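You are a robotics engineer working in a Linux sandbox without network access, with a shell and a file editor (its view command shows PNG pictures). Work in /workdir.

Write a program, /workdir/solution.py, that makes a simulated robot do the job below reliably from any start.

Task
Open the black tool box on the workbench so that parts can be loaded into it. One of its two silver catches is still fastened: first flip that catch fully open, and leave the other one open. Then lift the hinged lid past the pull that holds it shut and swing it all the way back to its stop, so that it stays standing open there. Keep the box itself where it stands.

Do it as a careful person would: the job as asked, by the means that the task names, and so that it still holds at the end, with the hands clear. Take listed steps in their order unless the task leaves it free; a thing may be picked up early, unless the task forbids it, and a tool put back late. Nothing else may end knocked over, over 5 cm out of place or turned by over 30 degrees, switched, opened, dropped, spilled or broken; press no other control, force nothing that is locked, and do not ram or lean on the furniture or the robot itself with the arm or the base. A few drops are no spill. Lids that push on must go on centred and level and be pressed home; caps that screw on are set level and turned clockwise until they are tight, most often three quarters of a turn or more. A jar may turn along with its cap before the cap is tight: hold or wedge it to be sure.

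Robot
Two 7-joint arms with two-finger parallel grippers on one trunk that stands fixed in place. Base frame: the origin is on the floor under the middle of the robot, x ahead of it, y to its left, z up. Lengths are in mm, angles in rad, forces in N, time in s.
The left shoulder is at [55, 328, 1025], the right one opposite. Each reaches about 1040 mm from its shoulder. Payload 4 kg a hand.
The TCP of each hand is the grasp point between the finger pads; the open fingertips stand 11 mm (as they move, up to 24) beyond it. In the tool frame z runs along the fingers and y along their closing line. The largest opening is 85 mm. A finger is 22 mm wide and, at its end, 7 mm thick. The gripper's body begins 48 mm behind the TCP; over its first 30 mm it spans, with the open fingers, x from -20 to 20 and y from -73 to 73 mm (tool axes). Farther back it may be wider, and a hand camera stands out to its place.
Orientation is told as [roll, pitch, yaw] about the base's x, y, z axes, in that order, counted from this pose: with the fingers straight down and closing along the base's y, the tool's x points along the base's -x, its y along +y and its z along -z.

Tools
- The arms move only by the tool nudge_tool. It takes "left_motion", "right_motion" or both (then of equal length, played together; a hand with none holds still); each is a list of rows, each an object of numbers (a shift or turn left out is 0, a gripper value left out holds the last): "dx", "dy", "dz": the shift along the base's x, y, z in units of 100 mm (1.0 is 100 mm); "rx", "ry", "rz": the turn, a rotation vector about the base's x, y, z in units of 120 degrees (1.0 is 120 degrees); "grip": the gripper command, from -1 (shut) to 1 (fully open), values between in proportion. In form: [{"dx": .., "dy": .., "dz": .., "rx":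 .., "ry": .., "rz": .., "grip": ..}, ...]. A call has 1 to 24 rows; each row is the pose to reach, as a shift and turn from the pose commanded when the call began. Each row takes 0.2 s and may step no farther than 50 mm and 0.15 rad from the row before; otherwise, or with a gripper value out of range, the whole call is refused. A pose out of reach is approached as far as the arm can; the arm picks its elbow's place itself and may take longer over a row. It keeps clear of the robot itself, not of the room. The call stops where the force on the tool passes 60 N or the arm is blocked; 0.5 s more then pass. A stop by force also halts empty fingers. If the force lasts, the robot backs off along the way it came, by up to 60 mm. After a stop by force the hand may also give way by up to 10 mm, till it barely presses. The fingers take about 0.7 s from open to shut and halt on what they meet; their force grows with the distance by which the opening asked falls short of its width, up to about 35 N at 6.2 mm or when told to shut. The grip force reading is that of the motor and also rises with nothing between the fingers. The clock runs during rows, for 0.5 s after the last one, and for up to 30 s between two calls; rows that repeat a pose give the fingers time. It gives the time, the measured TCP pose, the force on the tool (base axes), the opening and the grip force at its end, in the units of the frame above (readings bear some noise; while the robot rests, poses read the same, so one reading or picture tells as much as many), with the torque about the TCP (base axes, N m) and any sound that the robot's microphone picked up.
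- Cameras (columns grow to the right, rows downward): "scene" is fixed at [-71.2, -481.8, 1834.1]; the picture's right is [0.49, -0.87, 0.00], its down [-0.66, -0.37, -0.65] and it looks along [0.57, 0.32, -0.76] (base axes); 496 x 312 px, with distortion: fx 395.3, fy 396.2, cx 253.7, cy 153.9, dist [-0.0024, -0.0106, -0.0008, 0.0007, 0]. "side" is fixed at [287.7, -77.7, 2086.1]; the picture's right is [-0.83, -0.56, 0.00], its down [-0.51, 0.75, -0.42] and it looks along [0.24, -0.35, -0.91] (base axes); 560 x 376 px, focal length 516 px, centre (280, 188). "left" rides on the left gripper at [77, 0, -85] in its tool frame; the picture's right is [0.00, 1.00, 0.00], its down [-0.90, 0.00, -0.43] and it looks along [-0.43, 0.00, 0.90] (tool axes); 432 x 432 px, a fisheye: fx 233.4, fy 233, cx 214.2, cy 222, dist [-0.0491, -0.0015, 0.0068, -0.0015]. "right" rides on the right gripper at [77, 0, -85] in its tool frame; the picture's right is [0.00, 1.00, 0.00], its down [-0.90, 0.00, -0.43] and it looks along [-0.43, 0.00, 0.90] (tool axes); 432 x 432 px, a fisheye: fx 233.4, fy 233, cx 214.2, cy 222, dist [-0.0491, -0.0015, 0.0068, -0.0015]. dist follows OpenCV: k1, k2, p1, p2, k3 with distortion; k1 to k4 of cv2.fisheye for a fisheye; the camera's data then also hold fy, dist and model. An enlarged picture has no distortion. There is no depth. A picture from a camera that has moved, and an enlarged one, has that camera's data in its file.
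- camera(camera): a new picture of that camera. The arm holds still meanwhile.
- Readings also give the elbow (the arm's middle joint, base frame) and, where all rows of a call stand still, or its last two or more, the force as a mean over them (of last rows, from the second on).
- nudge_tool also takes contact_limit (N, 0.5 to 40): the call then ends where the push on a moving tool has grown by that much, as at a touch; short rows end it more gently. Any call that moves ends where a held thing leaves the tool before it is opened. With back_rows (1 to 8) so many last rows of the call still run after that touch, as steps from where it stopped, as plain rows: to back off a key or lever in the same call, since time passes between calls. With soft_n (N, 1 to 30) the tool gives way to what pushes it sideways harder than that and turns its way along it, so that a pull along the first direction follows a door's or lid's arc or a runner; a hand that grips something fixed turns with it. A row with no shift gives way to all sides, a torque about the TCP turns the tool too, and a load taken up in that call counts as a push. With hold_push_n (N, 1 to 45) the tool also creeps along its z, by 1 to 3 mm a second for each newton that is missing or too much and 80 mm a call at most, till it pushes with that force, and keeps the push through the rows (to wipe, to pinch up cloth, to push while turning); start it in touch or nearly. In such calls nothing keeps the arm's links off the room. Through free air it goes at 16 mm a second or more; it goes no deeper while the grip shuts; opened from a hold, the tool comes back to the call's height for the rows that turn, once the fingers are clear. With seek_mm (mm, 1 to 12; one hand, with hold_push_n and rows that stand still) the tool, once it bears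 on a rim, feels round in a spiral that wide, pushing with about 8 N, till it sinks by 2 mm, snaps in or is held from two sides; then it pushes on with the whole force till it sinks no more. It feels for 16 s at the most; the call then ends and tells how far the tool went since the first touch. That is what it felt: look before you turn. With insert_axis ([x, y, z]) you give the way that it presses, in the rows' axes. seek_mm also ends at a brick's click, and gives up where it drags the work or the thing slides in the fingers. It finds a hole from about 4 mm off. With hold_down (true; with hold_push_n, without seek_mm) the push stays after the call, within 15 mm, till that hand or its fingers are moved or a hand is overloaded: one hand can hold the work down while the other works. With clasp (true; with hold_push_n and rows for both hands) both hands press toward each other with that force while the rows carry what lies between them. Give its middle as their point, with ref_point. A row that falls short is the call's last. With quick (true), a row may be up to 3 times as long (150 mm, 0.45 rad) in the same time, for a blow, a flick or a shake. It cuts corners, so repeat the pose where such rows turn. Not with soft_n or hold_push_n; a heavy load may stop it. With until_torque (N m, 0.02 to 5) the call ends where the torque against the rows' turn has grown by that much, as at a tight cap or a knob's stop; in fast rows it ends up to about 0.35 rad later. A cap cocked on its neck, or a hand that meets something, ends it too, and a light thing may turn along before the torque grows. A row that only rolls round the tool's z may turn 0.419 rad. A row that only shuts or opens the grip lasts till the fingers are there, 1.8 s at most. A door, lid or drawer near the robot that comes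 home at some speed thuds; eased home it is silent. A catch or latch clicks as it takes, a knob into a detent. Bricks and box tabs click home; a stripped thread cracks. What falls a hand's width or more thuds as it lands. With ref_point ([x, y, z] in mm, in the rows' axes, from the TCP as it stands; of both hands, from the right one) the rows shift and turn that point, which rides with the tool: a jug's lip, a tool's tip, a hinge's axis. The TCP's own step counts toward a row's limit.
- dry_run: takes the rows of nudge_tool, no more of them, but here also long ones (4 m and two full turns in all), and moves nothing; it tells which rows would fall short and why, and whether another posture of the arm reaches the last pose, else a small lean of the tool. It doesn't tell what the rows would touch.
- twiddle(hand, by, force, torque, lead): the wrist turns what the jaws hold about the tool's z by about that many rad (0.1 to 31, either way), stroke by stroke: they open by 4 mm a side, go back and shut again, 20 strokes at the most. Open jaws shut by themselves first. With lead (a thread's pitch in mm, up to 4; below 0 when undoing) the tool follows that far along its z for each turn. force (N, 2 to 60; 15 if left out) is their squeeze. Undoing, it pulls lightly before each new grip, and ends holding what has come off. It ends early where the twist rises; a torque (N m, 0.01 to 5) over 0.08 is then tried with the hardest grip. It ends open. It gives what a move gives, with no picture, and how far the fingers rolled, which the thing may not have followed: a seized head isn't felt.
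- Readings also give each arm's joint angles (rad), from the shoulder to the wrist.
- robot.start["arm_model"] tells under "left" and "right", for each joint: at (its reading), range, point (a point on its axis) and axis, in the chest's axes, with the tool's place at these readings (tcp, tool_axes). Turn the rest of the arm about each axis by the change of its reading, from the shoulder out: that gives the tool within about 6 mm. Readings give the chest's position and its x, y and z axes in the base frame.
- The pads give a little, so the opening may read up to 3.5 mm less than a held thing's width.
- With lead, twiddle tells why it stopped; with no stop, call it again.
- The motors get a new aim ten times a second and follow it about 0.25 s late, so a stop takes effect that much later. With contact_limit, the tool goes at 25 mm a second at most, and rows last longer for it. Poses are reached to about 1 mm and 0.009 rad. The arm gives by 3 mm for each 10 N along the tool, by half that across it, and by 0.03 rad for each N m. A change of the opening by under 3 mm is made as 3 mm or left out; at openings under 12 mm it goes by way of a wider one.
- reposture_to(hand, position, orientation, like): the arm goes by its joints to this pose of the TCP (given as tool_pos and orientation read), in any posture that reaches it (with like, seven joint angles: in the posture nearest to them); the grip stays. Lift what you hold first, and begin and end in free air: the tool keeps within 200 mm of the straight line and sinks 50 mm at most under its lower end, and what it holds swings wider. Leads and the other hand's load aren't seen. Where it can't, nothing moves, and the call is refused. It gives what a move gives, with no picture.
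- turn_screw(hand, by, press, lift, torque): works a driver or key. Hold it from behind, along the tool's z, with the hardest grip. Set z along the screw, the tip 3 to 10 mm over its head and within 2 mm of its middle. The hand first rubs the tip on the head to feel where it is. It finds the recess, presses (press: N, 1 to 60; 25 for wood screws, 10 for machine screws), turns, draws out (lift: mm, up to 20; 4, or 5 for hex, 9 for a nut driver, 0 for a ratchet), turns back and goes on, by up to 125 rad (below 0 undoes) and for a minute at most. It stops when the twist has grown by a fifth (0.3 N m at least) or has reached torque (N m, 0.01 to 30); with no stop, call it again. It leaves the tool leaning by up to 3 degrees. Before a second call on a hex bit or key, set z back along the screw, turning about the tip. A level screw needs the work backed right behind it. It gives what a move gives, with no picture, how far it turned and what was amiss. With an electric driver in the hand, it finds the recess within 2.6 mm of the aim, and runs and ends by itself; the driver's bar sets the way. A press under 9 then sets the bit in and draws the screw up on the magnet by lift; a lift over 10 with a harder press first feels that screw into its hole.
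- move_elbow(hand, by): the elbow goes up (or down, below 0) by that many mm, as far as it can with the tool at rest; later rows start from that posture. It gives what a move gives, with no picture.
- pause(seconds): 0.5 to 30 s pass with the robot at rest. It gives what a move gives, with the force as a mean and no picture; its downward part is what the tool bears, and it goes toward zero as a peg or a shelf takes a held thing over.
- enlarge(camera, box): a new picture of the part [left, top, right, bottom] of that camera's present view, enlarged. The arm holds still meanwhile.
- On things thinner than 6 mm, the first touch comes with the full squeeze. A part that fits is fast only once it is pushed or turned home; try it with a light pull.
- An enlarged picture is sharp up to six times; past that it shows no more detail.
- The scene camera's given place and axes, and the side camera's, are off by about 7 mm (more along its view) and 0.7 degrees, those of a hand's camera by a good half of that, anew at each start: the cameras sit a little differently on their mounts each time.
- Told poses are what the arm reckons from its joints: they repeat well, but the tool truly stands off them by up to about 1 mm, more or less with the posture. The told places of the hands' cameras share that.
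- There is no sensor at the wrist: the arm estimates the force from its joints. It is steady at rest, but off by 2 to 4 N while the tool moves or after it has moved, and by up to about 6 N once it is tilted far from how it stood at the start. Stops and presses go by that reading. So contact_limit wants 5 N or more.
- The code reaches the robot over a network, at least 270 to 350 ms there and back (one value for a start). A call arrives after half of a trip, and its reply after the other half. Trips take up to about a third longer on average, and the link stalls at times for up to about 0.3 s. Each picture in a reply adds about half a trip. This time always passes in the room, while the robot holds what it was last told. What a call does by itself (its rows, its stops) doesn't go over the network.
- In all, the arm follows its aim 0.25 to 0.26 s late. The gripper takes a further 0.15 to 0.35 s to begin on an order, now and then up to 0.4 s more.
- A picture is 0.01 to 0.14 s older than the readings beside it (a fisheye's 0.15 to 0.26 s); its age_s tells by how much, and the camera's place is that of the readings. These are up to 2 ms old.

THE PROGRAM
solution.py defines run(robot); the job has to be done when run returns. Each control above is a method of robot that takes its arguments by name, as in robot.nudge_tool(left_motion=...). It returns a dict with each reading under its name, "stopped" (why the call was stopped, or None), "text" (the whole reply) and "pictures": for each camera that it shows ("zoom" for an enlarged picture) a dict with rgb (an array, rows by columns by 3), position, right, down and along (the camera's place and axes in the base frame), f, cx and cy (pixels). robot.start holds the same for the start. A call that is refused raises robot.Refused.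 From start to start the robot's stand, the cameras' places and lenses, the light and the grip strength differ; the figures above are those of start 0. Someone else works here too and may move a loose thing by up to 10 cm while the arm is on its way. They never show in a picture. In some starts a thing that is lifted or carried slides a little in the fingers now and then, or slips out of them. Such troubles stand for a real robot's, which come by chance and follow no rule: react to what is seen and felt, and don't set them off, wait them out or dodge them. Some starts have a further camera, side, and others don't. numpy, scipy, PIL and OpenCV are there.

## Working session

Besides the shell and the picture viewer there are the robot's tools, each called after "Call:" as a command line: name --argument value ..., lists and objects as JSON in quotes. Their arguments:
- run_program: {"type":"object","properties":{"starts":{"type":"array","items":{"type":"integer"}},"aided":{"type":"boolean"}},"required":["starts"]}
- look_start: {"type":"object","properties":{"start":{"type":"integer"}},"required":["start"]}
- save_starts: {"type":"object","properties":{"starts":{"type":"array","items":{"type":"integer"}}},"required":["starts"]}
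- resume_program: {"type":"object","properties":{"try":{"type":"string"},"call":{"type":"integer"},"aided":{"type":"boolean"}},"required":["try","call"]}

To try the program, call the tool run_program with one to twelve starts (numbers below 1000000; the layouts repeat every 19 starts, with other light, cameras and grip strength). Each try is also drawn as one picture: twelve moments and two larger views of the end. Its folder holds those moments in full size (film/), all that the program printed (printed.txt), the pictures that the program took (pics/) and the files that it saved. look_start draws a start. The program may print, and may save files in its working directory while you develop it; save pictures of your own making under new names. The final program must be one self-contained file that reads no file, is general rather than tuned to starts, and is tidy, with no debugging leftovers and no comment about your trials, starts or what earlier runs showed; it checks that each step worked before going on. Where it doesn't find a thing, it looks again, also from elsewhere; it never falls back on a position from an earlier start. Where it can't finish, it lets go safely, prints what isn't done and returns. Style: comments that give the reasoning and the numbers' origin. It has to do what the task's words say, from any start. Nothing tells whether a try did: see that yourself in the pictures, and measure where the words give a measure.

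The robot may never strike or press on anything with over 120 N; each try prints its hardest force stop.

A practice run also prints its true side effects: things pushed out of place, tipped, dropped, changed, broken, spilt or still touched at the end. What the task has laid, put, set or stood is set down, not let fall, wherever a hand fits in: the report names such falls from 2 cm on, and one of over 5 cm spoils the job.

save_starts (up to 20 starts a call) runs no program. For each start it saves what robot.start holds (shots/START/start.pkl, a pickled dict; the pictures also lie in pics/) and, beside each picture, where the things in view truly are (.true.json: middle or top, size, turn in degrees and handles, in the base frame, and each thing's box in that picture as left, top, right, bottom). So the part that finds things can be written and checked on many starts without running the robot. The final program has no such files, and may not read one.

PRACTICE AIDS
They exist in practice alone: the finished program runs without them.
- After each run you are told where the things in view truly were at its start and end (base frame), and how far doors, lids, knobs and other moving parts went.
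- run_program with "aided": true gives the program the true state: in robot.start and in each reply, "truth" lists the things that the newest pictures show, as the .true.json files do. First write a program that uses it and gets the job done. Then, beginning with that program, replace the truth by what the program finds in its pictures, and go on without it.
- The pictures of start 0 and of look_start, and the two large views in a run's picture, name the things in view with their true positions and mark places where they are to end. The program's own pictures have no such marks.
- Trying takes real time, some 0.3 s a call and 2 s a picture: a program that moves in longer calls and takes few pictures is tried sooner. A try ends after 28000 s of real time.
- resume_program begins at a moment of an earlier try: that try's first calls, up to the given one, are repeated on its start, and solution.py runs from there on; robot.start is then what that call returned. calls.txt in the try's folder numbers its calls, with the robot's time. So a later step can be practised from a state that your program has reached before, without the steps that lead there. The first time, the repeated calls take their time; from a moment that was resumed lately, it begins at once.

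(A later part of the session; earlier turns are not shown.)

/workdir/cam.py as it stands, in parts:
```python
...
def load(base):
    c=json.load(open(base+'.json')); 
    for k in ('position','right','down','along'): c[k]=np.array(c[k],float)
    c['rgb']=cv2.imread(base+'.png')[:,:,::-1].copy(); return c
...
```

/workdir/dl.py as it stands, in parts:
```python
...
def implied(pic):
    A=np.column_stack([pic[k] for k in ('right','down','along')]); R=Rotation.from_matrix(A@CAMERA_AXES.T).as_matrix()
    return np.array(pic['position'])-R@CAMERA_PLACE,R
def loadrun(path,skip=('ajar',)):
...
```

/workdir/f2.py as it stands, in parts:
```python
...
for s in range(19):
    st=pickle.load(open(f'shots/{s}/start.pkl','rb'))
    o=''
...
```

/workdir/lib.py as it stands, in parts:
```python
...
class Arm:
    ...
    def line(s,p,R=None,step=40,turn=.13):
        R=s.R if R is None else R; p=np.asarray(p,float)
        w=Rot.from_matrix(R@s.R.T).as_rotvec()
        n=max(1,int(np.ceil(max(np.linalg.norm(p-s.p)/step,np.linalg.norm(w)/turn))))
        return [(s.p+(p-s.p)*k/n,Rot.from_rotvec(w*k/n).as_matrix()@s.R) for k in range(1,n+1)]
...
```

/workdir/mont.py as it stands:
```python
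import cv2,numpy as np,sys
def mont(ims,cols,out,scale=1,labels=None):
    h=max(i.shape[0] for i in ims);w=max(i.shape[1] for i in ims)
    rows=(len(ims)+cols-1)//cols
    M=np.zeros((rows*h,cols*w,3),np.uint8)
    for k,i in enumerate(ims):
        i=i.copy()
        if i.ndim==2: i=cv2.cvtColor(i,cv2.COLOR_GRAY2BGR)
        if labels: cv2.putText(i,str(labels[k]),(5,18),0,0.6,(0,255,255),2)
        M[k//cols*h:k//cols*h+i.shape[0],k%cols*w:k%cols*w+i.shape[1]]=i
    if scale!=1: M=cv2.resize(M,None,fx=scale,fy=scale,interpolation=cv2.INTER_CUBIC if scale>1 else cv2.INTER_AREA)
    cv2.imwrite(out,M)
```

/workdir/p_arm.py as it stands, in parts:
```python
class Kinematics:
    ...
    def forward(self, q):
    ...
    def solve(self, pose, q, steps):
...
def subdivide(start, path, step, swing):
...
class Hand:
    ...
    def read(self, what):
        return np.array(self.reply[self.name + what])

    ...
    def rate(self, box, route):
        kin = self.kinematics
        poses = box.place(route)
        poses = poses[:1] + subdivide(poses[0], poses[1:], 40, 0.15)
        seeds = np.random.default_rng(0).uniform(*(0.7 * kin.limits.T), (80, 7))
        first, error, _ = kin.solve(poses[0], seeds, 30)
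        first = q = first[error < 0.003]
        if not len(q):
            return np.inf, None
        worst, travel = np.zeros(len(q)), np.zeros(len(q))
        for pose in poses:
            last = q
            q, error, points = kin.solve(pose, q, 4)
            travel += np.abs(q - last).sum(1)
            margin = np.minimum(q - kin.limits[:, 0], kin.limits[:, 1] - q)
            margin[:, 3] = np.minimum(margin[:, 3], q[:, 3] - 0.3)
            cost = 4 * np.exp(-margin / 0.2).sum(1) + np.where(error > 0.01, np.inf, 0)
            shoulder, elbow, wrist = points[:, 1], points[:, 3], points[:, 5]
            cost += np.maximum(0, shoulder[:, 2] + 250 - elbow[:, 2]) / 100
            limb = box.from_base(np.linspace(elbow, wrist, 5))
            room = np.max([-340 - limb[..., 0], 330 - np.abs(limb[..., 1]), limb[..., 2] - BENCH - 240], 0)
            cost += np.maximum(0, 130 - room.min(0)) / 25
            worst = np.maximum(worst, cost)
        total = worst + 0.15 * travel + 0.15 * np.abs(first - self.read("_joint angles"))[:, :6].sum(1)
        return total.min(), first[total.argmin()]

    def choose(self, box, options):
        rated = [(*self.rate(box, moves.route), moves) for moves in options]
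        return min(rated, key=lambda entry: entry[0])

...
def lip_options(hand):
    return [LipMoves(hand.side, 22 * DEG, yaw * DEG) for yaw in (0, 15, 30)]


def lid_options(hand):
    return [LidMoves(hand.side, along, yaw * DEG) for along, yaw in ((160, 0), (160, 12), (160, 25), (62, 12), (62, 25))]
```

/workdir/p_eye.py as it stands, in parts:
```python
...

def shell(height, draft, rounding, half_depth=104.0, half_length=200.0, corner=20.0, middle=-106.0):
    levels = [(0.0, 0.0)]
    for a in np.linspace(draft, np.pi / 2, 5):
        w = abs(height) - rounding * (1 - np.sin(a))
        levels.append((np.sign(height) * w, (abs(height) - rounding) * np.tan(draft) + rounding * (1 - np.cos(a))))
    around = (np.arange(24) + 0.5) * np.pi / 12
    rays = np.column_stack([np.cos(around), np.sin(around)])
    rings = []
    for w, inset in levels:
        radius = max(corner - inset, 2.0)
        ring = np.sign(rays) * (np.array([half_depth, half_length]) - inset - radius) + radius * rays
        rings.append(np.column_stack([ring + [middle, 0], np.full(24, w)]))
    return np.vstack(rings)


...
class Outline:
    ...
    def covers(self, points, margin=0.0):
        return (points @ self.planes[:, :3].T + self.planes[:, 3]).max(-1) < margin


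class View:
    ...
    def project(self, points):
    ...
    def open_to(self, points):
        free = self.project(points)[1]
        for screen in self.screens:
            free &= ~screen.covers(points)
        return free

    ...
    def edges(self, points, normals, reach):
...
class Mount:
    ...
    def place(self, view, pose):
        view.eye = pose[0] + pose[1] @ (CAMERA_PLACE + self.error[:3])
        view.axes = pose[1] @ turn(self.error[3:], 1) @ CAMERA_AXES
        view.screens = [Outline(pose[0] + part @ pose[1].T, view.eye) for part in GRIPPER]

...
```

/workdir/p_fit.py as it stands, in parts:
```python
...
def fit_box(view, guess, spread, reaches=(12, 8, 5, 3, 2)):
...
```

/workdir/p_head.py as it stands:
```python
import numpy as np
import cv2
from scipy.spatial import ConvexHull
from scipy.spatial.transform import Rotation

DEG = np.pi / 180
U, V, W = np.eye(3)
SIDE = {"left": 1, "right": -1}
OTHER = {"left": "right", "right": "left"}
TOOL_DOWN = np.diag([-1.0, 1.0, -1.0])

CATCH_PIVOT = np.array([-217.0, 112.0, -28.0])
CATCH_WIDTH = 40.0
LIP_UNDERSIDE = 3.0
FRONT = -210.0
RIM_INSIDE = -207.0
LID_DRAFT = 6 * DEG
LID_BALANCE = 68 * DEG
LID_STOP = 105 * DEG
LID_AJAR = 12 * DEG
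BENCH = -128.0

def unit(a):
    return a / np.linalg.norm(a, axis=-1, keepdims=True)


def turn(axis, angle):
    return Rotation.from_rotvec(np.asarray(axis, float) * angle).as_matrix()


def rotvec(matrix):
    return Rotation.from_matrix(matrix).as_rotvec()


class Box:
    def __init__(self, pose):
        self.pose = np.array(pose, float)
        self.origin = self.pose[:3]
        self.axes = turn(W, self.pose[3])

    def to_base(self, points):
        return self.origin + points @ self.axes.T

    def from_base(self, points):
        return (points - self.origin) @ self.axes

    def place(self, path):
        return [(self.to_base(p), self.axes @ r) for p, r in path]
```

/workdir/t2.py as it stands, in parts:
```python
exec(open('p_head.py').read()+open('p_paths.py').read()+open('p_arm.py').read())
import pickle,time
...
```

```bash
cd /workdir && cat > f5.py <<'E'
exec(open('p_head.py').read()+open('p_eye.py').read()+open('p_fit.py').read()+open('dl.py').read())
data=sum([loadrun(p) for p in sorted(glob.glob('runs/009_*'))],[])
pickle.dump(data,open('data.pkl','wb'))
for d in data:
    if d['run'].endswith('4') or d['run'].endswith('3'):
        p,R=implied(d['pic']); print(d['run'][-1],d['hand'],d['tag'].ljust(16),(p-d['pose'][0])@R,rotvec(R.T@d['pose'][1])/DEG, (p-d['pose'][0]))
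E
python3 f5.py | awk 'NR%2==0'
```

```text
3 left lip_far          [-1.71 -0.2   0.39] [-0.12  0.02  0.1 ] [-0.24 -0.02 -1.74]
3 left lip_near         [-1.27 -0.21  0.71] [ 0.02  0.06 -0.  ] [ 0.19 -0.18 -1.45]
3 left balance          [-1.07 -0.08  0.41] [-0.1   0.06  0.05] [-0.04 -0.13 -1.14]
3 right raised           [ 0.53  0.93 -0.17] [-0.02 -0.02  0.08] [-0.53  0.93  0.17]
3 right catch_far        [-0.67 -0.81 -0.68] [-0.05 -0.    0.06] [-0.9   0.81  0.33]
3 right catch_near       [-0.31 -0.49 -0.95] [ 0.04 -0.01  0.02] [-0.69  0.49  0.73]
3 right catch_after_mid  [-0.2  -1.03 -0.32] [-0.04  0.07  0.16] [-0.31  1.03  0.21]
3 right lid_far          [-1.37 -0.41  0.15] [0.11 0.11 0.1 ] [-0.28  1.3   0.53]
3 right ajar             [-1.22 -0.4   0.47] [-0.17  0.22  0.04] [0.05 1.3  0.41]
3 right taken            [-1.42 -0.51 -0.01] [-0.03 -0.   -0.02] [-0.4   1.28  0.69]
3 right astride          [-1.24 -0.78  0.31] [ 0.08 -0.04 -0.1 ] [-0.45  1.26  0.68]
4 left raised           [-0.46  0.12  0.84] [ 0.04  0.04 -0.07] [ 0.46  0.12 -0.84]
4 left lid_near_shut    [-0.2  -0.07  0.39] [ 0.01  0.07 -0.1 ] [ 0.39  0.1  -0.2 ]
4 left ajar_near        [-0.46 -0.65  1.08] [-0.05  0.06 -0.09] [ 0.89  0.23 -0.98]
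4 left balance          [-0.26 -0.83  0.74] [ 0.04  0.06 -0.1 ] [ 0.48  0.1  -1.03]
4 left end              [-0.57 -0.62  0.75] [ 0.01  0.13 -0.05] [ 0.75 -0.06 -0.84]
4 right survey           [0.65 0.6  0.02] [ 0.   -0.03 -0.03] [ 0.78 -0.06  0.4 ]
4 right catch_mid        [0.16 0.56 0.98] [ 0.05 -0.04 -0.14] [ 0.89  0.1  -0.71]
4 right catch_clear      [0.59 0.65 0.35] [ 0.1  -0.07 -0.05] [ 0.85 -0.07  0.4 ]
4 right catch_after_far  [ 0.89  0.99 -1.11] [ 0.06 -0.06 -0.04] [ 0.76 -0.63  1.42]
4 right lip_mid          [0.2  0.68 0.38] [ 0.16 -0.01 -0.09] [ 0.81  0.01 -0.02]
4 right taken            [0.62 0.63 0.41] [ 0.01 -0.09 -0.02] [0.89 0.17 0.36]
4 right end              [0.71 0.62 0.37] [ 0.   -0.08 -0.02] [0.89 0.17 0.46]
```

```bash
cd /workdir && cat > f6.py <<'E'
exec(open('p_head.py').read()+open('p_eye.py').read()+open('p_fit.py').read()+open('dl.py').read())
import sys
data=pickle.load(open('data.pkl','rb'))
mode=sys.argv[1]
P=np.array([-125,5,3,103.1,199.7,17,-107.2, 55.6,5.2,10,103.6,199.3,15,-106.5])
def solids(P,st):
    b=Box(st[:4]); mk=lambda p: shell(p[0],p[1]*DEG,*p[2:])
    return [b.to_base(mk(P[:7])), b.to_base(mk(P[7:])@turn(V,st[4]).T)]
use=[d for d in data if d['truth'] is not None and d['tag'] not in ('astride','ajar_near','raised')]
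groups=sorted({(d['run'],d['hand']) for d in use}); om={g:np.zeros(3) for g in groups}; bias=np.zeros(3)
for d in use: d['st']=d['truth'].copy(); d['tool']=implied(d['pic']) if mode=='cam' else d['pose']
nP=14; nG=nP+3+3*len(groups)
for reach in (6,5,4,3,3,2,2,2):
    prior=np.r_[.01,5,.01,np.full(11,5.),[2]*3,np.full(3*len(groups),.45*DEG)]
    N=np.diag(1/prior**2); g=-np.r_[np.zeros(nP),bias,np.concatenate([om[k] for k in groups])]/prior**2; shares=[]; keep=[]
    for d in use:
        gi=groups.index((d['run'],d['hand'])); v=d['view']; st=d['st']
        M=Mount(); M.error=d['mount']+np.r_[bias,0,0,0]; tp,tR=d['tool']; M.place(v,(tp,tR@turn(om[groups[gi]],1)))
        S=solids(P,st); L=[Outline(s,v.eye) for s in S]
        dS=[solids(P+e*.2,st) for e in np.eye(nP)]; J=[];O=[];K=[]
        for k in (0,1):
            ok=v.open_to(L[k].points)&~L[1-k].covers(L[k].points,2)
            p,n=L[k].points[ok],L[k].normals[ok]
            if not len(p): continue
            off,px=v.edges(p,n,reach); h0=(n@S[k].T).max(1); m=np.cross(p-st[:3],n)
            j=np.zeros((len(p),nG)); j[:,:nP]=np.stack([((n@s[k].T).max(1)-h0)/.2 for s in dS],1); j[:,nP:nP+3]=-n@tR; j[:,nP+3+3*gi:nP+6+3*gi]=-np.cross(p-tp,n)@tR
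            J.append(j/px[:,None]); O.append(off)
            K.append(np.column_stack([n,m[:,2],k*(m@turn(W,st[3])@V)])/px[:,None])
        J,K,O=np.vstack(J),np.vstack(K),np.concatenate(O); shares.append(np.mean(np.abs(O)<1)); f=np.isfinite(O); J,K,O=J[f],K[f],O[f]
        w=1/(1+(O/(reach/2.5))**2)**2/2
        sp=np.array([.8,.8,.8,.25*DEG,.1*DEG if st[4]>.01 else 1e-5])
        A=K.T@(w[:,None]*K)+np.diag(sp**-2); B=K.T@(w[:,None]*J); a=K.T@(w*O)+(d['truth']-st)/sp**2
        N+=J.T@(w[:,None]*J)-B.T@np.linalg.solve(A,B); g+=J.T@(w*O)-B.T@np.linalg.solve(A,a); keep.append((A,B,a))
    step=np.linalg.solve(N,g); P+=step[:nP]; bias+=step[nP:nP+3]
    for i,k in enumerate(groups): om[k]=om[k]+step[nP+3+3*i:nP+6+3*i]
    for d,(A,B,a) in zip(use,keep): d['st']=d['st']+np.linalg.solve(A,a-B@step)
print(mode,round(np.mean(shares),3),P,bias)
print(np.sqrt(np.diag(np.linalg.inv(N)))[:nP+3])
print(np.array([om[k] for k in groups]).T/DEG)
E=np.array([np.r_[(d['st']-d['truth'])[:3]@turn(W,d['truth'][3]),(d['st']-d['truth'])[3:]/DEG] for d in use]); print('pose dev',E.mean(0),E.std(0))
for t in sorted({d['tag'] for d in use}):
    k=[i for i,d in enumerate(use) if d['tag']==t]; print(t.ljust(16),E[k].mean(0),E[k].std(0),np.mean(np.array(shares)[k]).round(2))
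E
(python3 f6.py cam > v/o1.txt &  python3 f6.py tool > v/o2.txt; wait); cat v/o1.txt; head -6 v/o2.txt
```

```text
cam 0.731 [-125.01    5.06    2.99  104.53  198.87   17.23 -108.58   54.43    5.18    6.19  102.96  198.96   11.44 -107.08] [-0.07  0.27 -1.3 ]
[0.01 0.08 0.01 0.15 0.22 0.63 0.15 0.25 0.24 0.76 0.15 0.18 0.58 0.15 0.23 0.18 0.3 ]
[[-0.25  0.52 -0.16  0.29 -0.13 -0.02 -0.32 -0.18  0.25  0.42 -0.02  0.13]
 [ 0.63  0.26 -0.06 -0.14 -0.52 -0.12  0.41 -0.5  -0.49  0.39  0.25 -0.6 ]
 [ 0.16  0.41 -0.39 -0.42  0.38  0.55 -0.08  0.13  0.06 -0.44 -0.32 -0.06]]
pose dev [ 0.06 -0.08 -0.04  0.01 -0.  ] [0.4  0.42 0.47 0.09 0.01]
ajar             [-0.06 -0.13 -0.19 -0.   -0.  ] [0.21 0.17 0.4  0.02 0.01] 0.8
balance          [ 0.25 -0.12 -0.33 -0.05 -0.01] [0.46 0.23 0.42 0.09 0.01] 0.74
catch_after_far  [ 0.16 -0.13  0.42  0.02  0.  ] [0.23 0.28 0.35 0.09 0.  ] 0.78
catch_after_mid  [ 0.3  -0.31  0.17  0.02  0.  ] [0.26 0.37 0.31 0.09 0.  ] 0.77
catch_clear      [-0.28 -0.37 -0.52  0.04 -0.  ] [0.39 0.55 0.32 0.12 0.  ] 0.63
catch_far        [0.26 0.02 0.49 0.05 0.  ] [0.33 0.25 0.36 0.05 0.  ] 0.8
catch_mid        [ 0.33 -0.17  0.09  0.07 -0.  ] [0.43 0.62 0.52 0.05 0.  ] 0.78
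catch_near       [ 0.21 -0.12 -0.06  0.07  0.  ] [0.35 0.66 0.32 0.06 0.  ] 0.71
end              [ 0.14  0.06 -0.17 -0.06  0.  ] [0.46 0.4  0.52 0.09 0.  ] 0.79
lid_far          [ 0.05 -0.18  0.05  0.03 -0.  ] [0.12 0.2  0.3  0.06 0.  ] 0.78
lid_near_shut    [-0.11 -0.11 -0.06  0.08  0.  ] [0.2  0.19 0.47 0.04 0.  ] 0.4
lip_far          [-0.07  0.07  0.24  0.01  0.  ] [0.2  0.28 0.18 0.11 0.  ] 0.89
lip_mid          [-0.27 -0.55 -0.39  0.07 -0.  ] [0.29 0.31 0.42 0.09 0.  ] 0.89
lip_near         [-0.36  0.05 -0.36 -0.09 -0.  ] [0.39 0.28 0.19 0.04 0.  ] 0.56
survey           [-0.03  0.62  0.32  0.    0.  ] [0.48 0.28 0.38 0.03 0.  ] 0.91
taken            [ 0.08 -0.09  0.04  0.04  0.  ] [0.24 0.17 0.3  0.05 0.01] 0.56
tool 0.736 [-125.01    4.92    2.99  104.55  198.89   16.89 -108.6    54.65    5.06    8.    103.07  199.11   11.78 -107.09] [-0.28  0.07 -1.1 ]
[0.01 0.08 0.01 0.15 0.22 0.63 0.15 0.25 0.24 0.74 0.15 0.18 0.56 0.15 0.23 0.17 0.3 ]
[[-0.18  0.6  -0.22  0.14 -0.03 -0.06 -0.33 -0.2   0.2   0.34  0.08  0.04]
 [ 0.42  0.12 -0.06 -0.01 -0.4  -0.01  0.3  -0.36 -0.43  0.53  0.31 -0.58]
 [ 0.07  0.42 -0.31 -0.33  0.4   0.47 -0.15  0.1   0.12 -0.37 -0.23 -0.  ]]
pose dev [ 0.04 -0.06 -0.05 -0.   -0.  ] [0.38 0.38 0.52 0.08 0.01]
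```

```bash
cd /workdir && python3 - <<'E'
s=open('p_eye.py').read()
a=s.index('def shell'); b=s.index('PADS =')
s=s[:a]+'''def shell(height, front, corner, rounding):
    back, half_length, draft = -4.0, 199.0, 5 * DEG
    levels = [(0.0, 0.0)]
    for a in np.linspace(draft, np.pi / 2, 5):
        w = abs(height) - rounding * (1 - np.sin(a))
        levels.append((np.sign(height) * w, (abs(height) - rounding) * np.tan(draft) + rounding * (1 - np.cos(a))))
    around = (np.arange(24) + 0.5) * np.pi / 12
    rays = np.column_stack([np.cos(around), np.sin(around)])
    rings = []
    for w, inset in levels:
        radius = max(corner - inset, 2.0)
        ring = np.sign(rays) * (np.array([(back - front) / 2, half_length]) - inset - radius) + radius * rays
        rings.append(np.column_stack([ring + [(back + front) / 2, 0], np.full(24, w)]))
    return np.vstack(rings)


BODY = shell(-125.0, -213.0, 17.0, 3.0)
LID = shell(54.6, -210.0, 12.0, 8.0)
'''+s[b:]
open('p_eye.py','w').write(s)
E
cat > f7.py <<'E'
exec(open('p_head.py').read()+open('p_eye.py').read()+open('p_fit.py').read()+open('dl.py').read())
data=pickle.load(open('data.pkl','rb'))
ims=[]
for run,tag,side in (('4','survey',-1),('4','catch_near',-1),('3','catch_mid',-1),('4','survey',1),('4','catch_clear',-1),('4','catch_after_mid',-1),('4','lip_far',-1),('4','lid_far',1)):
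    d=[d for d in data if d['run'].endswith(run) and d['tag']==tag][0]; v=d['view']
    st,sh,_=fit_box(v,d['truth'],np.array([3,3,3,DEG,1e-5])); b=Box(st[:4])
    ang=d['T']['tool box %s catch'%('left' if side>0 else 'right')]['now']*DEG
    piv=CATCH_PIVOT*[1,side,1]
    W3=lambda p: b.to_base(piv+np.array(p,float)@turn(V,-ang).T)
    S=6; c=v.project(W3([0,0,45]))[0]
    im=cv2.resize(d['pic']['rgb'][:,:,::-1],None,fx=S,fy=S,interpolation=cv2.INTER_CUBIC); im=(255*(im/255.)**.7).astype(np.uint8)
    for pl in ([[-1,-20,0],[-1,-20,88],[20,-20,88],[20,20,88],[-1,20,88],[-1,20,0]],[[-1,-20,88],[-1,20,88]]):
        uv=(v.project(W3(pl))[0]+.5)*S-.5; cv2.polylines(im,[uv.round().astype(np.int32)],False,(0,255,0),1)
    x,y=np.clip((c*S).astype(int)-[240,300],0,None); ims.append(im[y:y+600,x:x+480])
mont(ims,4,'v/a.png')
E
python3 f7.py
```

```text
(no output)
```

View /workdir/v/a.png

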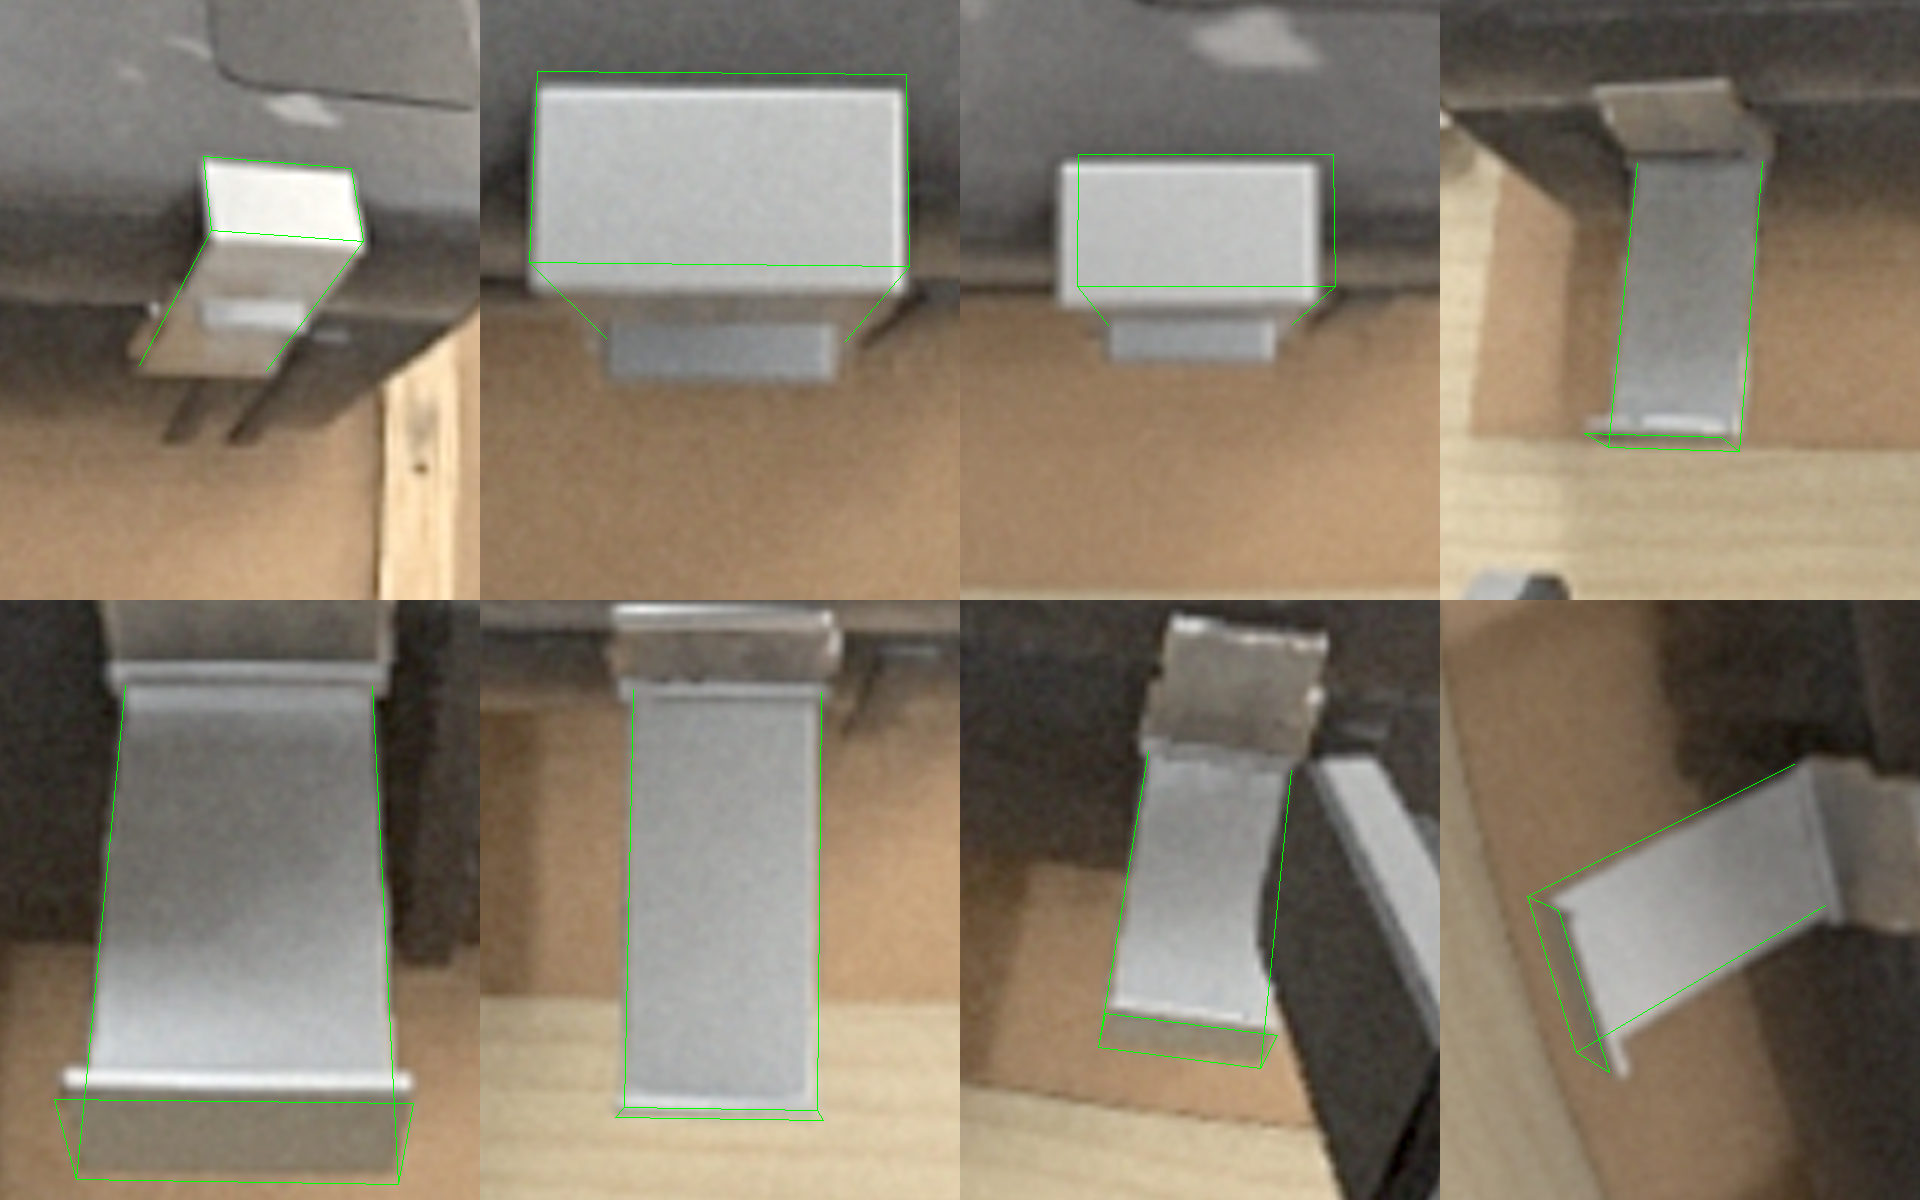

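```bash
cd /workdir && cat > t3.py <<'E'
exec(open('p_head.py').read()+open('p_paths.py').read()+open('p_arm.py').read())
import pickle,time
np.set_printoptions(precision=2,suppress=True,linewidth=200)
class Rb: pass
def clearance(box,points,tcp,r):
    chain=[points[0,1],points[0,3],points[0,5],tcp[0]-60*r[0][:,2],tcp[0]]
    P=np.vstack([np.linspace(a,b,12) for a,b in zip(chain,chain[1:])]+[tcp[0]+r[0]@[77,0,-85]])
    Q=box.from_base(P)
    def d(lo,hi): return np.linalg.norm(np.maximum(0,np.maximum(np.array(lo)-Q,Q-np.array(hi))),axis=1)
    dr=d([-300,384,-128],[-60,456,97]); be=d([-337,-500,-200],[500,1000,-128]); 
    return dr.min(),dr.argmin(),be.min()
for s,pose in ((0,[706,-460,928,0]),(1,[895,174,928,45*DEG]),(2,[931,209,928,45*DEG])):
    rb=Rb(); rb.start=pickle.load(open(f'shots/{s}/start.pkl','rb')); box=Box(pose)
    H=Hand(rb,'left'); K=H.kinematics
    for nm,opts in (('lip',lip_options(H)),('lid',lid_options(H))):
        if s and nm=='lip': continue
        c,q,m=H.choose(box,opts); print(s,nm,round(c,2),q)
        q0=K.solve((np.r_[H.aim[0][:2],max(1250,H.aim[0][2])],H.aim[1]),H.read('_joint angles')[None],20)[0][0]
        o=[]
        for t in np.linspace(0,1,11):
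            tcp,r,pts,_=K.forward((q0+(q-q0)*t)[None]); o.append(clearance(box,pts,tcp,r))
        print('  joint move: drill',np.array(o)[:,0].round(),'bench',np.array(o)[:,2].min().round())
        q=q[None]; poses=box.place(m.route); o=[]
        for p in subdivide(poses[0],poses[1:],40,.15):
            q=K.solve(p,q,5)[0]; tcp,r,pts,_=K.forward(q); o.append((*clearance(box,pts,tcp,r),*pts[0,3]))
        o=np.array(o); print('  route: drill',o[:,0].round(),'at',o[o[:,0].argmin(),1],'bench',o[:,2].min().round(),'elbow',o[0,3:].round(),o[o[:,5].argmin(),3:].round())
E
python3 t3.py; ls runs/009_start3/film
```

```text
0 lip 2.88 [ 1.31  0.68 -0.36  1.43 -1.44 -1.07  0.98]
  joint move: drill [409. 381. 372. 396. 432. 442. 418. 367. 305. 277. 292.] bench 309.0
  route: drill [286. 280. 277. 274. 268. 248. 228. 233. 240. 252. 264. 256. 242. 228. 215. 203. 192. 182.] at 47.0 bench 122.0 elbow [ 141.   61. 1338.] [ 202.  -24. 1202.]
0 lid 7.13 [-0.94 -0.94 -1.47  1.64 -0.77  0.36 -1.9 ]
  joint move: drill [409. 360. 307. 251. 197. 155. 136. 134. 148. 167. 189.] bench 359.0
  route: drill [157. 129. 106.  93.  93. 107. 122. 122. 125. 133. 144. 157. 170. 182. 187. 191. 180. 170. 147. 122. 106. 112. 129. 153. 166. 173. 179. 174. 178. 188.] at 48.0 bench 196.0 elbow [-139.   45. 1262.] [  69.  -75. 1140.]
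1 lid 3.6 [ 1.18  0.65  0.25  1.15 -2.1  -1.65 -0.26]
  joint move: drill [250. 298. 296. 293. 290. 287. 285. 284. 283. 283. 267.] bench 264.0
  route: drill [236. 208. 183. 164. 151. 147. 147. 148. 152. 161. 173. 185. 198. 209. 214. 217. 204. 192. 181. 171. 163. 171. 179. 186. 192. 197. 201. 213. 227. 242.] at 48.0 bench 196.0 elbow [ 171.   94. 1355.] [ 281.   46. 1243.]
2 lid 3.37 [ 1.2   0.64  0.44  1.2  -2.17 -1.49 -0.21]
  joint move: drill [269. 316. 330. 328. 326. 324. 322. 321. 321. 321. 267.] bench 293.0
  route: drill [236. 208. 183. 164. 151. 147. 147. 148. 152. 161. 173. 185. 198. 209. 214. 217. 204. 192. 181. 171. 163. 171. 179. 186. 192. 197. 201. 213. 227. 242.] at 48.0 bench 196.0 elbow [ 167.   93. 1355.] [ 289.   29. 1209.]
00_0s.png
01_15s.png
02_32s.png
03_44s.png
04_56s.png
05_74s.png
06_87s.png
07_101s.png
08_114s.png
09_126s.png
10_150s.png
11_151s.png
```

```bash
cd /workdir && cp p_eye.py old_eye.py && cat > p_eye.py <<'E'


def block(*spans):
    return np.stack(np.meshgrid(*spans, indexing="ij"), -1).reshape(-1, len(spans)).astype(float)


def span(half, step):
    return np.arange(-half, half + step / 2, step)


def shell(height, front, corner, rounding):
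    back, half_length, draft = -4.0, 199.0, 5 * DEG
    levels = [(0.0, 0.0)]
    for a in np.linspace(draft, np.pi / 2, 5):
        w = abs(height) - rounding * (1 - np.sin(a))
        levels.append((np.sign(height) * w, (abs(height) - rounding) * np.tan(draft) + rounding * (1 - np.cos(a))))
    around = (np.arange(24) + 0.5) * np.pi / 12
    rays = np.column_stack([np.cos(around), np.sin(around)])
    rings = []
    for w, inset in levels:
        radius = max(corner - inset, 2.0)
        ring = np.sign(rays) * (np.array([(back - front) / 2, half_length]) - inset - radius) + radius * rays
        rings.append(np.column_stack([ring + [(back + front) / 2, 0], np.full(24, w)]))
    return np.vstack(rings)


BODY = shell(-125.0, -213.0, 17.0, 3.0)
LID = shell(54.6, -210.0, 12.0, 8.0)
CATCH = np.vstack([block((-2, 1), (-20, 20), (0, 86)), block((18.5,), (-20, 20), (84, 86))])
BOX_MIDDLE = np.array([-107.0, 0.0, -35.0])
BOX_HALF = np.array([100.0, 196.0, 89.0])
PADS = [block((-11, 11), (42.9 * s, 49.9 * s), (-26, 11)) for s in (1, -1)]
GRIPPER = [block((-13, 13), (40 * s, 57 * s), (-30, 13)) for s in (1, -1)] + [block((-21, 21), (-76, 76), (-70, -25))]
CAMERA_PLACE = np.array([77.0, 0.0, -85.0])
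CAMERA_AXES = turn(V, -np.arctan2(0.43, 0.903)) @ np.column_stack([V, -U, W])


class Outline:
    def __init__(self, solid, eye, spacing=0.015):
        cloud = np.vstack([solid, eye])
        hull = ConvexHull(cloud)
        cone = (hull.simplices == len(solid)).any(1)
        self.planes = hull.equations[cone]
        a, b = cloud[np.sort(hull.simplices[cone], 1)[:, :2].T]
        lengths = np.linalg.norm(unit(a - eye) - unit(b - eye), axis=1) + 1e-9
        ends = np.cumsum(lengths)
        steps = np.arange(spacing / 2, ends[-1], spacing)
        i = np.searchsorted(ends, steps)
        self.points = b[i] + (a[i] - b[i]) * ((ends[i] - steps) / lengths[i])[:, None]
        self.normals = self.planes[i, :3]

    def covers(self, points):
        return (points @ self.planes[:, :3].T + self.planes[:, 3]).max(-1) < 2.0


class View:
    def __init__(self, picture):
        self.eye = np.array(picture["position"], float)
        self.axes = np.column_stack([picture[k] for k in ("right", "down", "along")])
        self.focal = np.array([picture["f"], picture.get("fy", picture["f"])])
        self.centre = np.array([picture["cx"], picture["cy"]])
        self.fisheye = picture.get("model") == "fisheye"
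        self.dist = np.array(picture.get("dist", np.zeros(5)), float)
        self.rgb = cv2.GaussianBlur(picture["rgb"].astype(np.float32), (0, 0), 0.6)
        self.light = 2 * self.rgb.max(2) - self.rgb.min(2)

    def project(self, points):
        x, y, z = np.moveaxis((points - self.eye) @ self.axes, -1, 0)
        k, r = self.dist, np.hypot(x, y) + 1e-9
        t = np.arctan2(r, z)
        if self.fisheye:
            scale = t * np.polyval([*k[::-1], 1], t * t) / r
        else:
            scale = np.polyval([k[4], k[1], k[0], 1], np.minimum(np.tan(t) ** 2, 1)) / np.maximum(z, 1)
        return np.stack([x * scale, y * scale], -1) * self.focal + self.centre, t < 1.08

    def sample(self, image, points):
        pixels, ahead = self.project(points)
        pixels = np.where(ahead[..., None], pixels, -9).astype(np.float32)
        return cv2.remap(image, pixels, None, cv2.INTER_LINEAR, borderValue=(np.nan,) * 3)

    def blank(self, solid):
        pixels = self.project(Outline(solid, self.eye).points)[0]
        hidden = cv2.fillConvexPoly(np.zeros(self.light.shape, np.uint8), cv2.convexHull(pixels.astype(np.int32)), 1)
        self.light[hidden > 0] = self.rgb[hidden > 0] = np.nan

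    def contrast(self, points, outward):
        inner, outer = self.sample(self.light, points - outward), self.sample(self.light, points + outward)
        return np.nan_to_num((outer - inner) / (outer + inner + 40))

    def edges(self, points, normals, reach):
        pixel = np.linalg.norm(points - self.eye, axis=1) / self.focal[0]
        steps = span(reach + 2.5, 0.5)
        light = self.sample(self.light, points[:, None] + (pixel[:, None] * normals)[:, None] * steps[:, None])
        inner, outer = light[:, 1:-9], light[:, 9:-1]
        rise = np.nan_to_num(light[:, 6:-2] - light[:, 2:-6])
        peak = (rise[:, 1:-1] >= rise[:, :-2]) & (rise[:, 1:-1] > rise[:, 2:])
        merit = peak * np.nan_to_num((outer - inner) / (outer + inner + 40)) * (1 - 0.4 * (steps[5:-5] / reach) ** 2)
        rows, i = np.arange(len(points)), merit.argmax(1) + 1
        before, at, after = (rise[rows, i + d] for d in (-1, 0, 1))
        offsets = steps[i + 4] + 0.25 * (before - after) / np.minimum(before - 2 * at + after, -1e-6)
        return np.where(merit.max(1) > 0.07, offsets, np.inf), pixel


def robust_step(slopes, offsets, scale, pull, prior):
    found = np.isfinite(offsets)
    slopes, offsets, information = slopes[found], offsets[found], np.linalg.inv(prior)
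    step = np.zeros(len(pull))
    for width in (2 * scale, 1.4 * scale, scale, scale):
        weights = 1 / (1 + ((offsets - slopes @ step) / width) ** 2) ** 2 / (2 * scale) ** 2
        covariance = np.linalg.inv(slopes.T @ (weights[:, None] * slopes) + information)
        step = covariance @ (slopes.T @ (weights * offsets) + information @ pull)
    return step, covariance


class Mount:
    def __init__(self):
        self.error = np.zeros(6)
        self.brightest = 0.0

    def place(self, view, position=np.zeros(3), axes=np.eye(3)):
        view.eye = position + axes @ (CAMERA_PLACE + self.error[:3])
        view.axes = axes @ turn(self.error[3:], 1) @ CAMERA_AXES

    def learn(self, picture):
        view = View(picture)
        view.light = self.brightest = np.maximum(view.light, self.brightest)
        view.eye, view.axes = CAMERA_PLACE, CAMERA_AXES
        lines = [Outline(pad, view.eye, 0.008) for pad in PADS]
        points, normals = np.vstack([line.points for line in lines]), np.vstack([line.normals for line in lines])
        bare = (points[:, 2] > 10.9) | ((np.abs(points[:, 1]) < 43) & (points[:, 2] > -20))
        points, normals = points[bare], normals[bare]
        shifts = block(span(12, 1), span(12, 1), span(15, 1.5))
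        merit = view.contrast(points - shifts[:, None], 0.7 * normals).mean(1)
        self.error = np.r_[shifts[merit.argmax()], 0, 0, 0]
        prior = np.diag(np.repeat([3.0, 0.25 * DEG], 3) ** 2)
        for reach in (5, 3, 2):
            self.place(view)
            offsets, pixel = view.edges(points, normals, reach)
            slopes = -np.hstack([normals, np.cross(points - view.eye, normals)]) / pixel[:, None]
            self.error += robust_step(slopes, offsets, reach / 3, -self.error, prior)[0]

    def view(self, picture, pose):
        self.learn(picture)
        view = View(picture)
        self.place(view)
        for part in GRIPPER:
            view.blank(part)
        self.place(view, *pose)
        return view


def search(views, middles, yaws, margin):
    ends = (-1, 1)
    marks = np.vstack([block(span(0.75, 0.5), ends, ends), block(ends, span(0.875, 0.25), ends),
                       block(ends, ends, span(0.6, 0.6))])
    faces = np.trunc(marks)
    found = []
    for yaw in yaws:
        axes = turn(W, yaw)
        merit = 0
        for view in views:
            on_outline = (((view.eye - middles) @ axes)[:, None] * faces > BOX_HALF).sum(-1) == 1
            contrast = view.contrast(middles[:, None] + marks * BOX_HALF @ axes.T, 0.7 * margin * faces @ axes.T)
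            merit = merit + (contrast * on_outline).sum(1) / np.maximum(on_outline.sum(1), 1)
        found.append((merit.max() / len(views), middles[merit.argmax()], yaw))
    return max(found, key=lambda entry: entry[0])


def search_near(views, middle, yaw, reach, rise=0):
    middles = middle + block(span(reach, reach / 10), span(reach, reach / 10), span(rise, 20))
    _, middle, yaw = search(views, middles, yaw + span(reach / 4, reach / 24) * DEG, 5 + reach / 12)
    merit, middle, yaw = search(views, middle + block(span(12, 4), span(12, 4), span(rise / 2, 5)), yaw + span(4, 1) * DEG, 8)
    return merit, np.r_[middle - turn(W, yaw) @ BOX_MIDDLE, yaw]


def search_room(views):
    middles = block(np.arange(250, 1200, 25), span(1000, 25), np.arange(750, 1101, 50))
    lights = [view.sample(view.light, middles[None, ::1].reshape(8, -1, 3)).ravel() / np.nanpercentile(view.light, 90) for view in views]
    middles = middles[np.any([light < 0.5 for light in lights], 0)]
    _, middle, yaw = search(views, middles, np.arange(0, 180, 12) * DEG, 22)
    if middle @ turn(W, yaw) @ U < 0:
        yaw -= np.pi
    return search_near(views, middle, yaw, 40, 40)
E
cat > f8.py <<'E'
exec(open('p_head.py').read()+open('p_eye.py').read()+open('dl.py').read())
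import time,sys
L={0:[706,-460,928,0],1:[895,174,928,45*DEG],2:[931,209,928,45*DEG]}
for s in range(int(sys.argv[1]),19,2):
    st=pickle.load(open(f'shots/{s}/start.pkl','rb')); t=np.array(L[0 if s in(0,3,6) else 1 if s in (1,4,7,9,11,13,15,17) else 2]); o=f'{s:2d}'
    for cams in (('scene',),('scene','side')):
        t0=time.time(); m,p=search_room([View(st['pictures'][c]) for c in cams])
        o+=f'  {m:.2f} {(p-t)[:3].round()} {(p-t)[3]/DEG:.0f} {time.time()-t0:.1f}s'.ljust(46)
    print(o,flush=True)
E
(python3 f8.py 0 > v/o1.txt 2>&1 & python3 f8.py 1 > v/o2.txt 2>&1; wait); sort -n v/o1.txt v/o2.txt
```

```text
 0  0.28 [20.  8. -3.] 1 2.3s                     0.24 [ 1.  2. 12.] -0 4.6s                  
 1  0.31 [-5. -1.  2.] 1 2.5s                     0.32 [-3.  6. -3.] 0 5.4s                   
 2  0.35 [ 3. 20. -3.] -0 2.5s                    0.33 [ 3.  3. 12.] -0 5.8s                  
 3  0.30 [  1.   8. -43.] 1 2.1s                  0.29 [ -7.  -3. -13.] -0 4.7s               
 4  0.41 [ 9.  3. -8.] 1 2.1s                     0.35 [ 9. -1. -3.] 1 8.2s                   
 5  0.34 [ -3.  -7. -18.] 1 2.2s                  0.25 [ -1.  -8. -13.] 3 6.1s                
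 6  0.31 [ 6. 10. -3.] -0 1.9s                    0.26 [-11.  10.  12.] -0 5.0s               
 7  0.39 [-11.  13.   2.] -0 2.2s                 0.30 [-6. 17. -3.] -0 5.8s                  
 8  0.34 [-13.   4. -13.] -0 2.3s                 0.24 [-10.  -7.   2.] 1 5.7s                
 9  0.34 [  6.  25. -23.] -0 2.3s                 0.31 [ 6.  5. -3.] -0 5.7s                  
10  0.35 [ -6.  13. -28.] 0 2.5s                  0.27 [-3. -3. -8.] 1 5.4s                   
11  0.36 [14.  0. -8.] -0 2.6s                    0.32 [ 6.  1. -3.] -0 6.2s                  
12  0.32 [ 10.  10. -23.] 1 1.9s                  0.32 [16. -5. -8.] -0 6.5s                  
13  0.37 [-6.  4.  7.] -1 3.1s                    0.32 [-3.  5.  7.] -0 5.7s                  
14  0.36 [  3.   7. -18.] -0 2.1s                 0.25 [ 11.  23. -33.] -0 5.7s               
15  0.33 [ 14.  21. -13.] -0 2.1s                 0.26 [2. 1. 2.] -0 6.0s                     
16  0.37 [  7.  29. -28.] -0 2.5s                 0.33 [12.  3.  2.] -0 6.2s                  
17  0.32 [-16.  20. -13.] 0 2.4s                  0.29 [-3. -7.  7.] -0 4.6s                  
18  0.34 [10.  9. -3.] 1 2.2s                     0.30 [11. -3.  2.] 1 6.9s                   
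```

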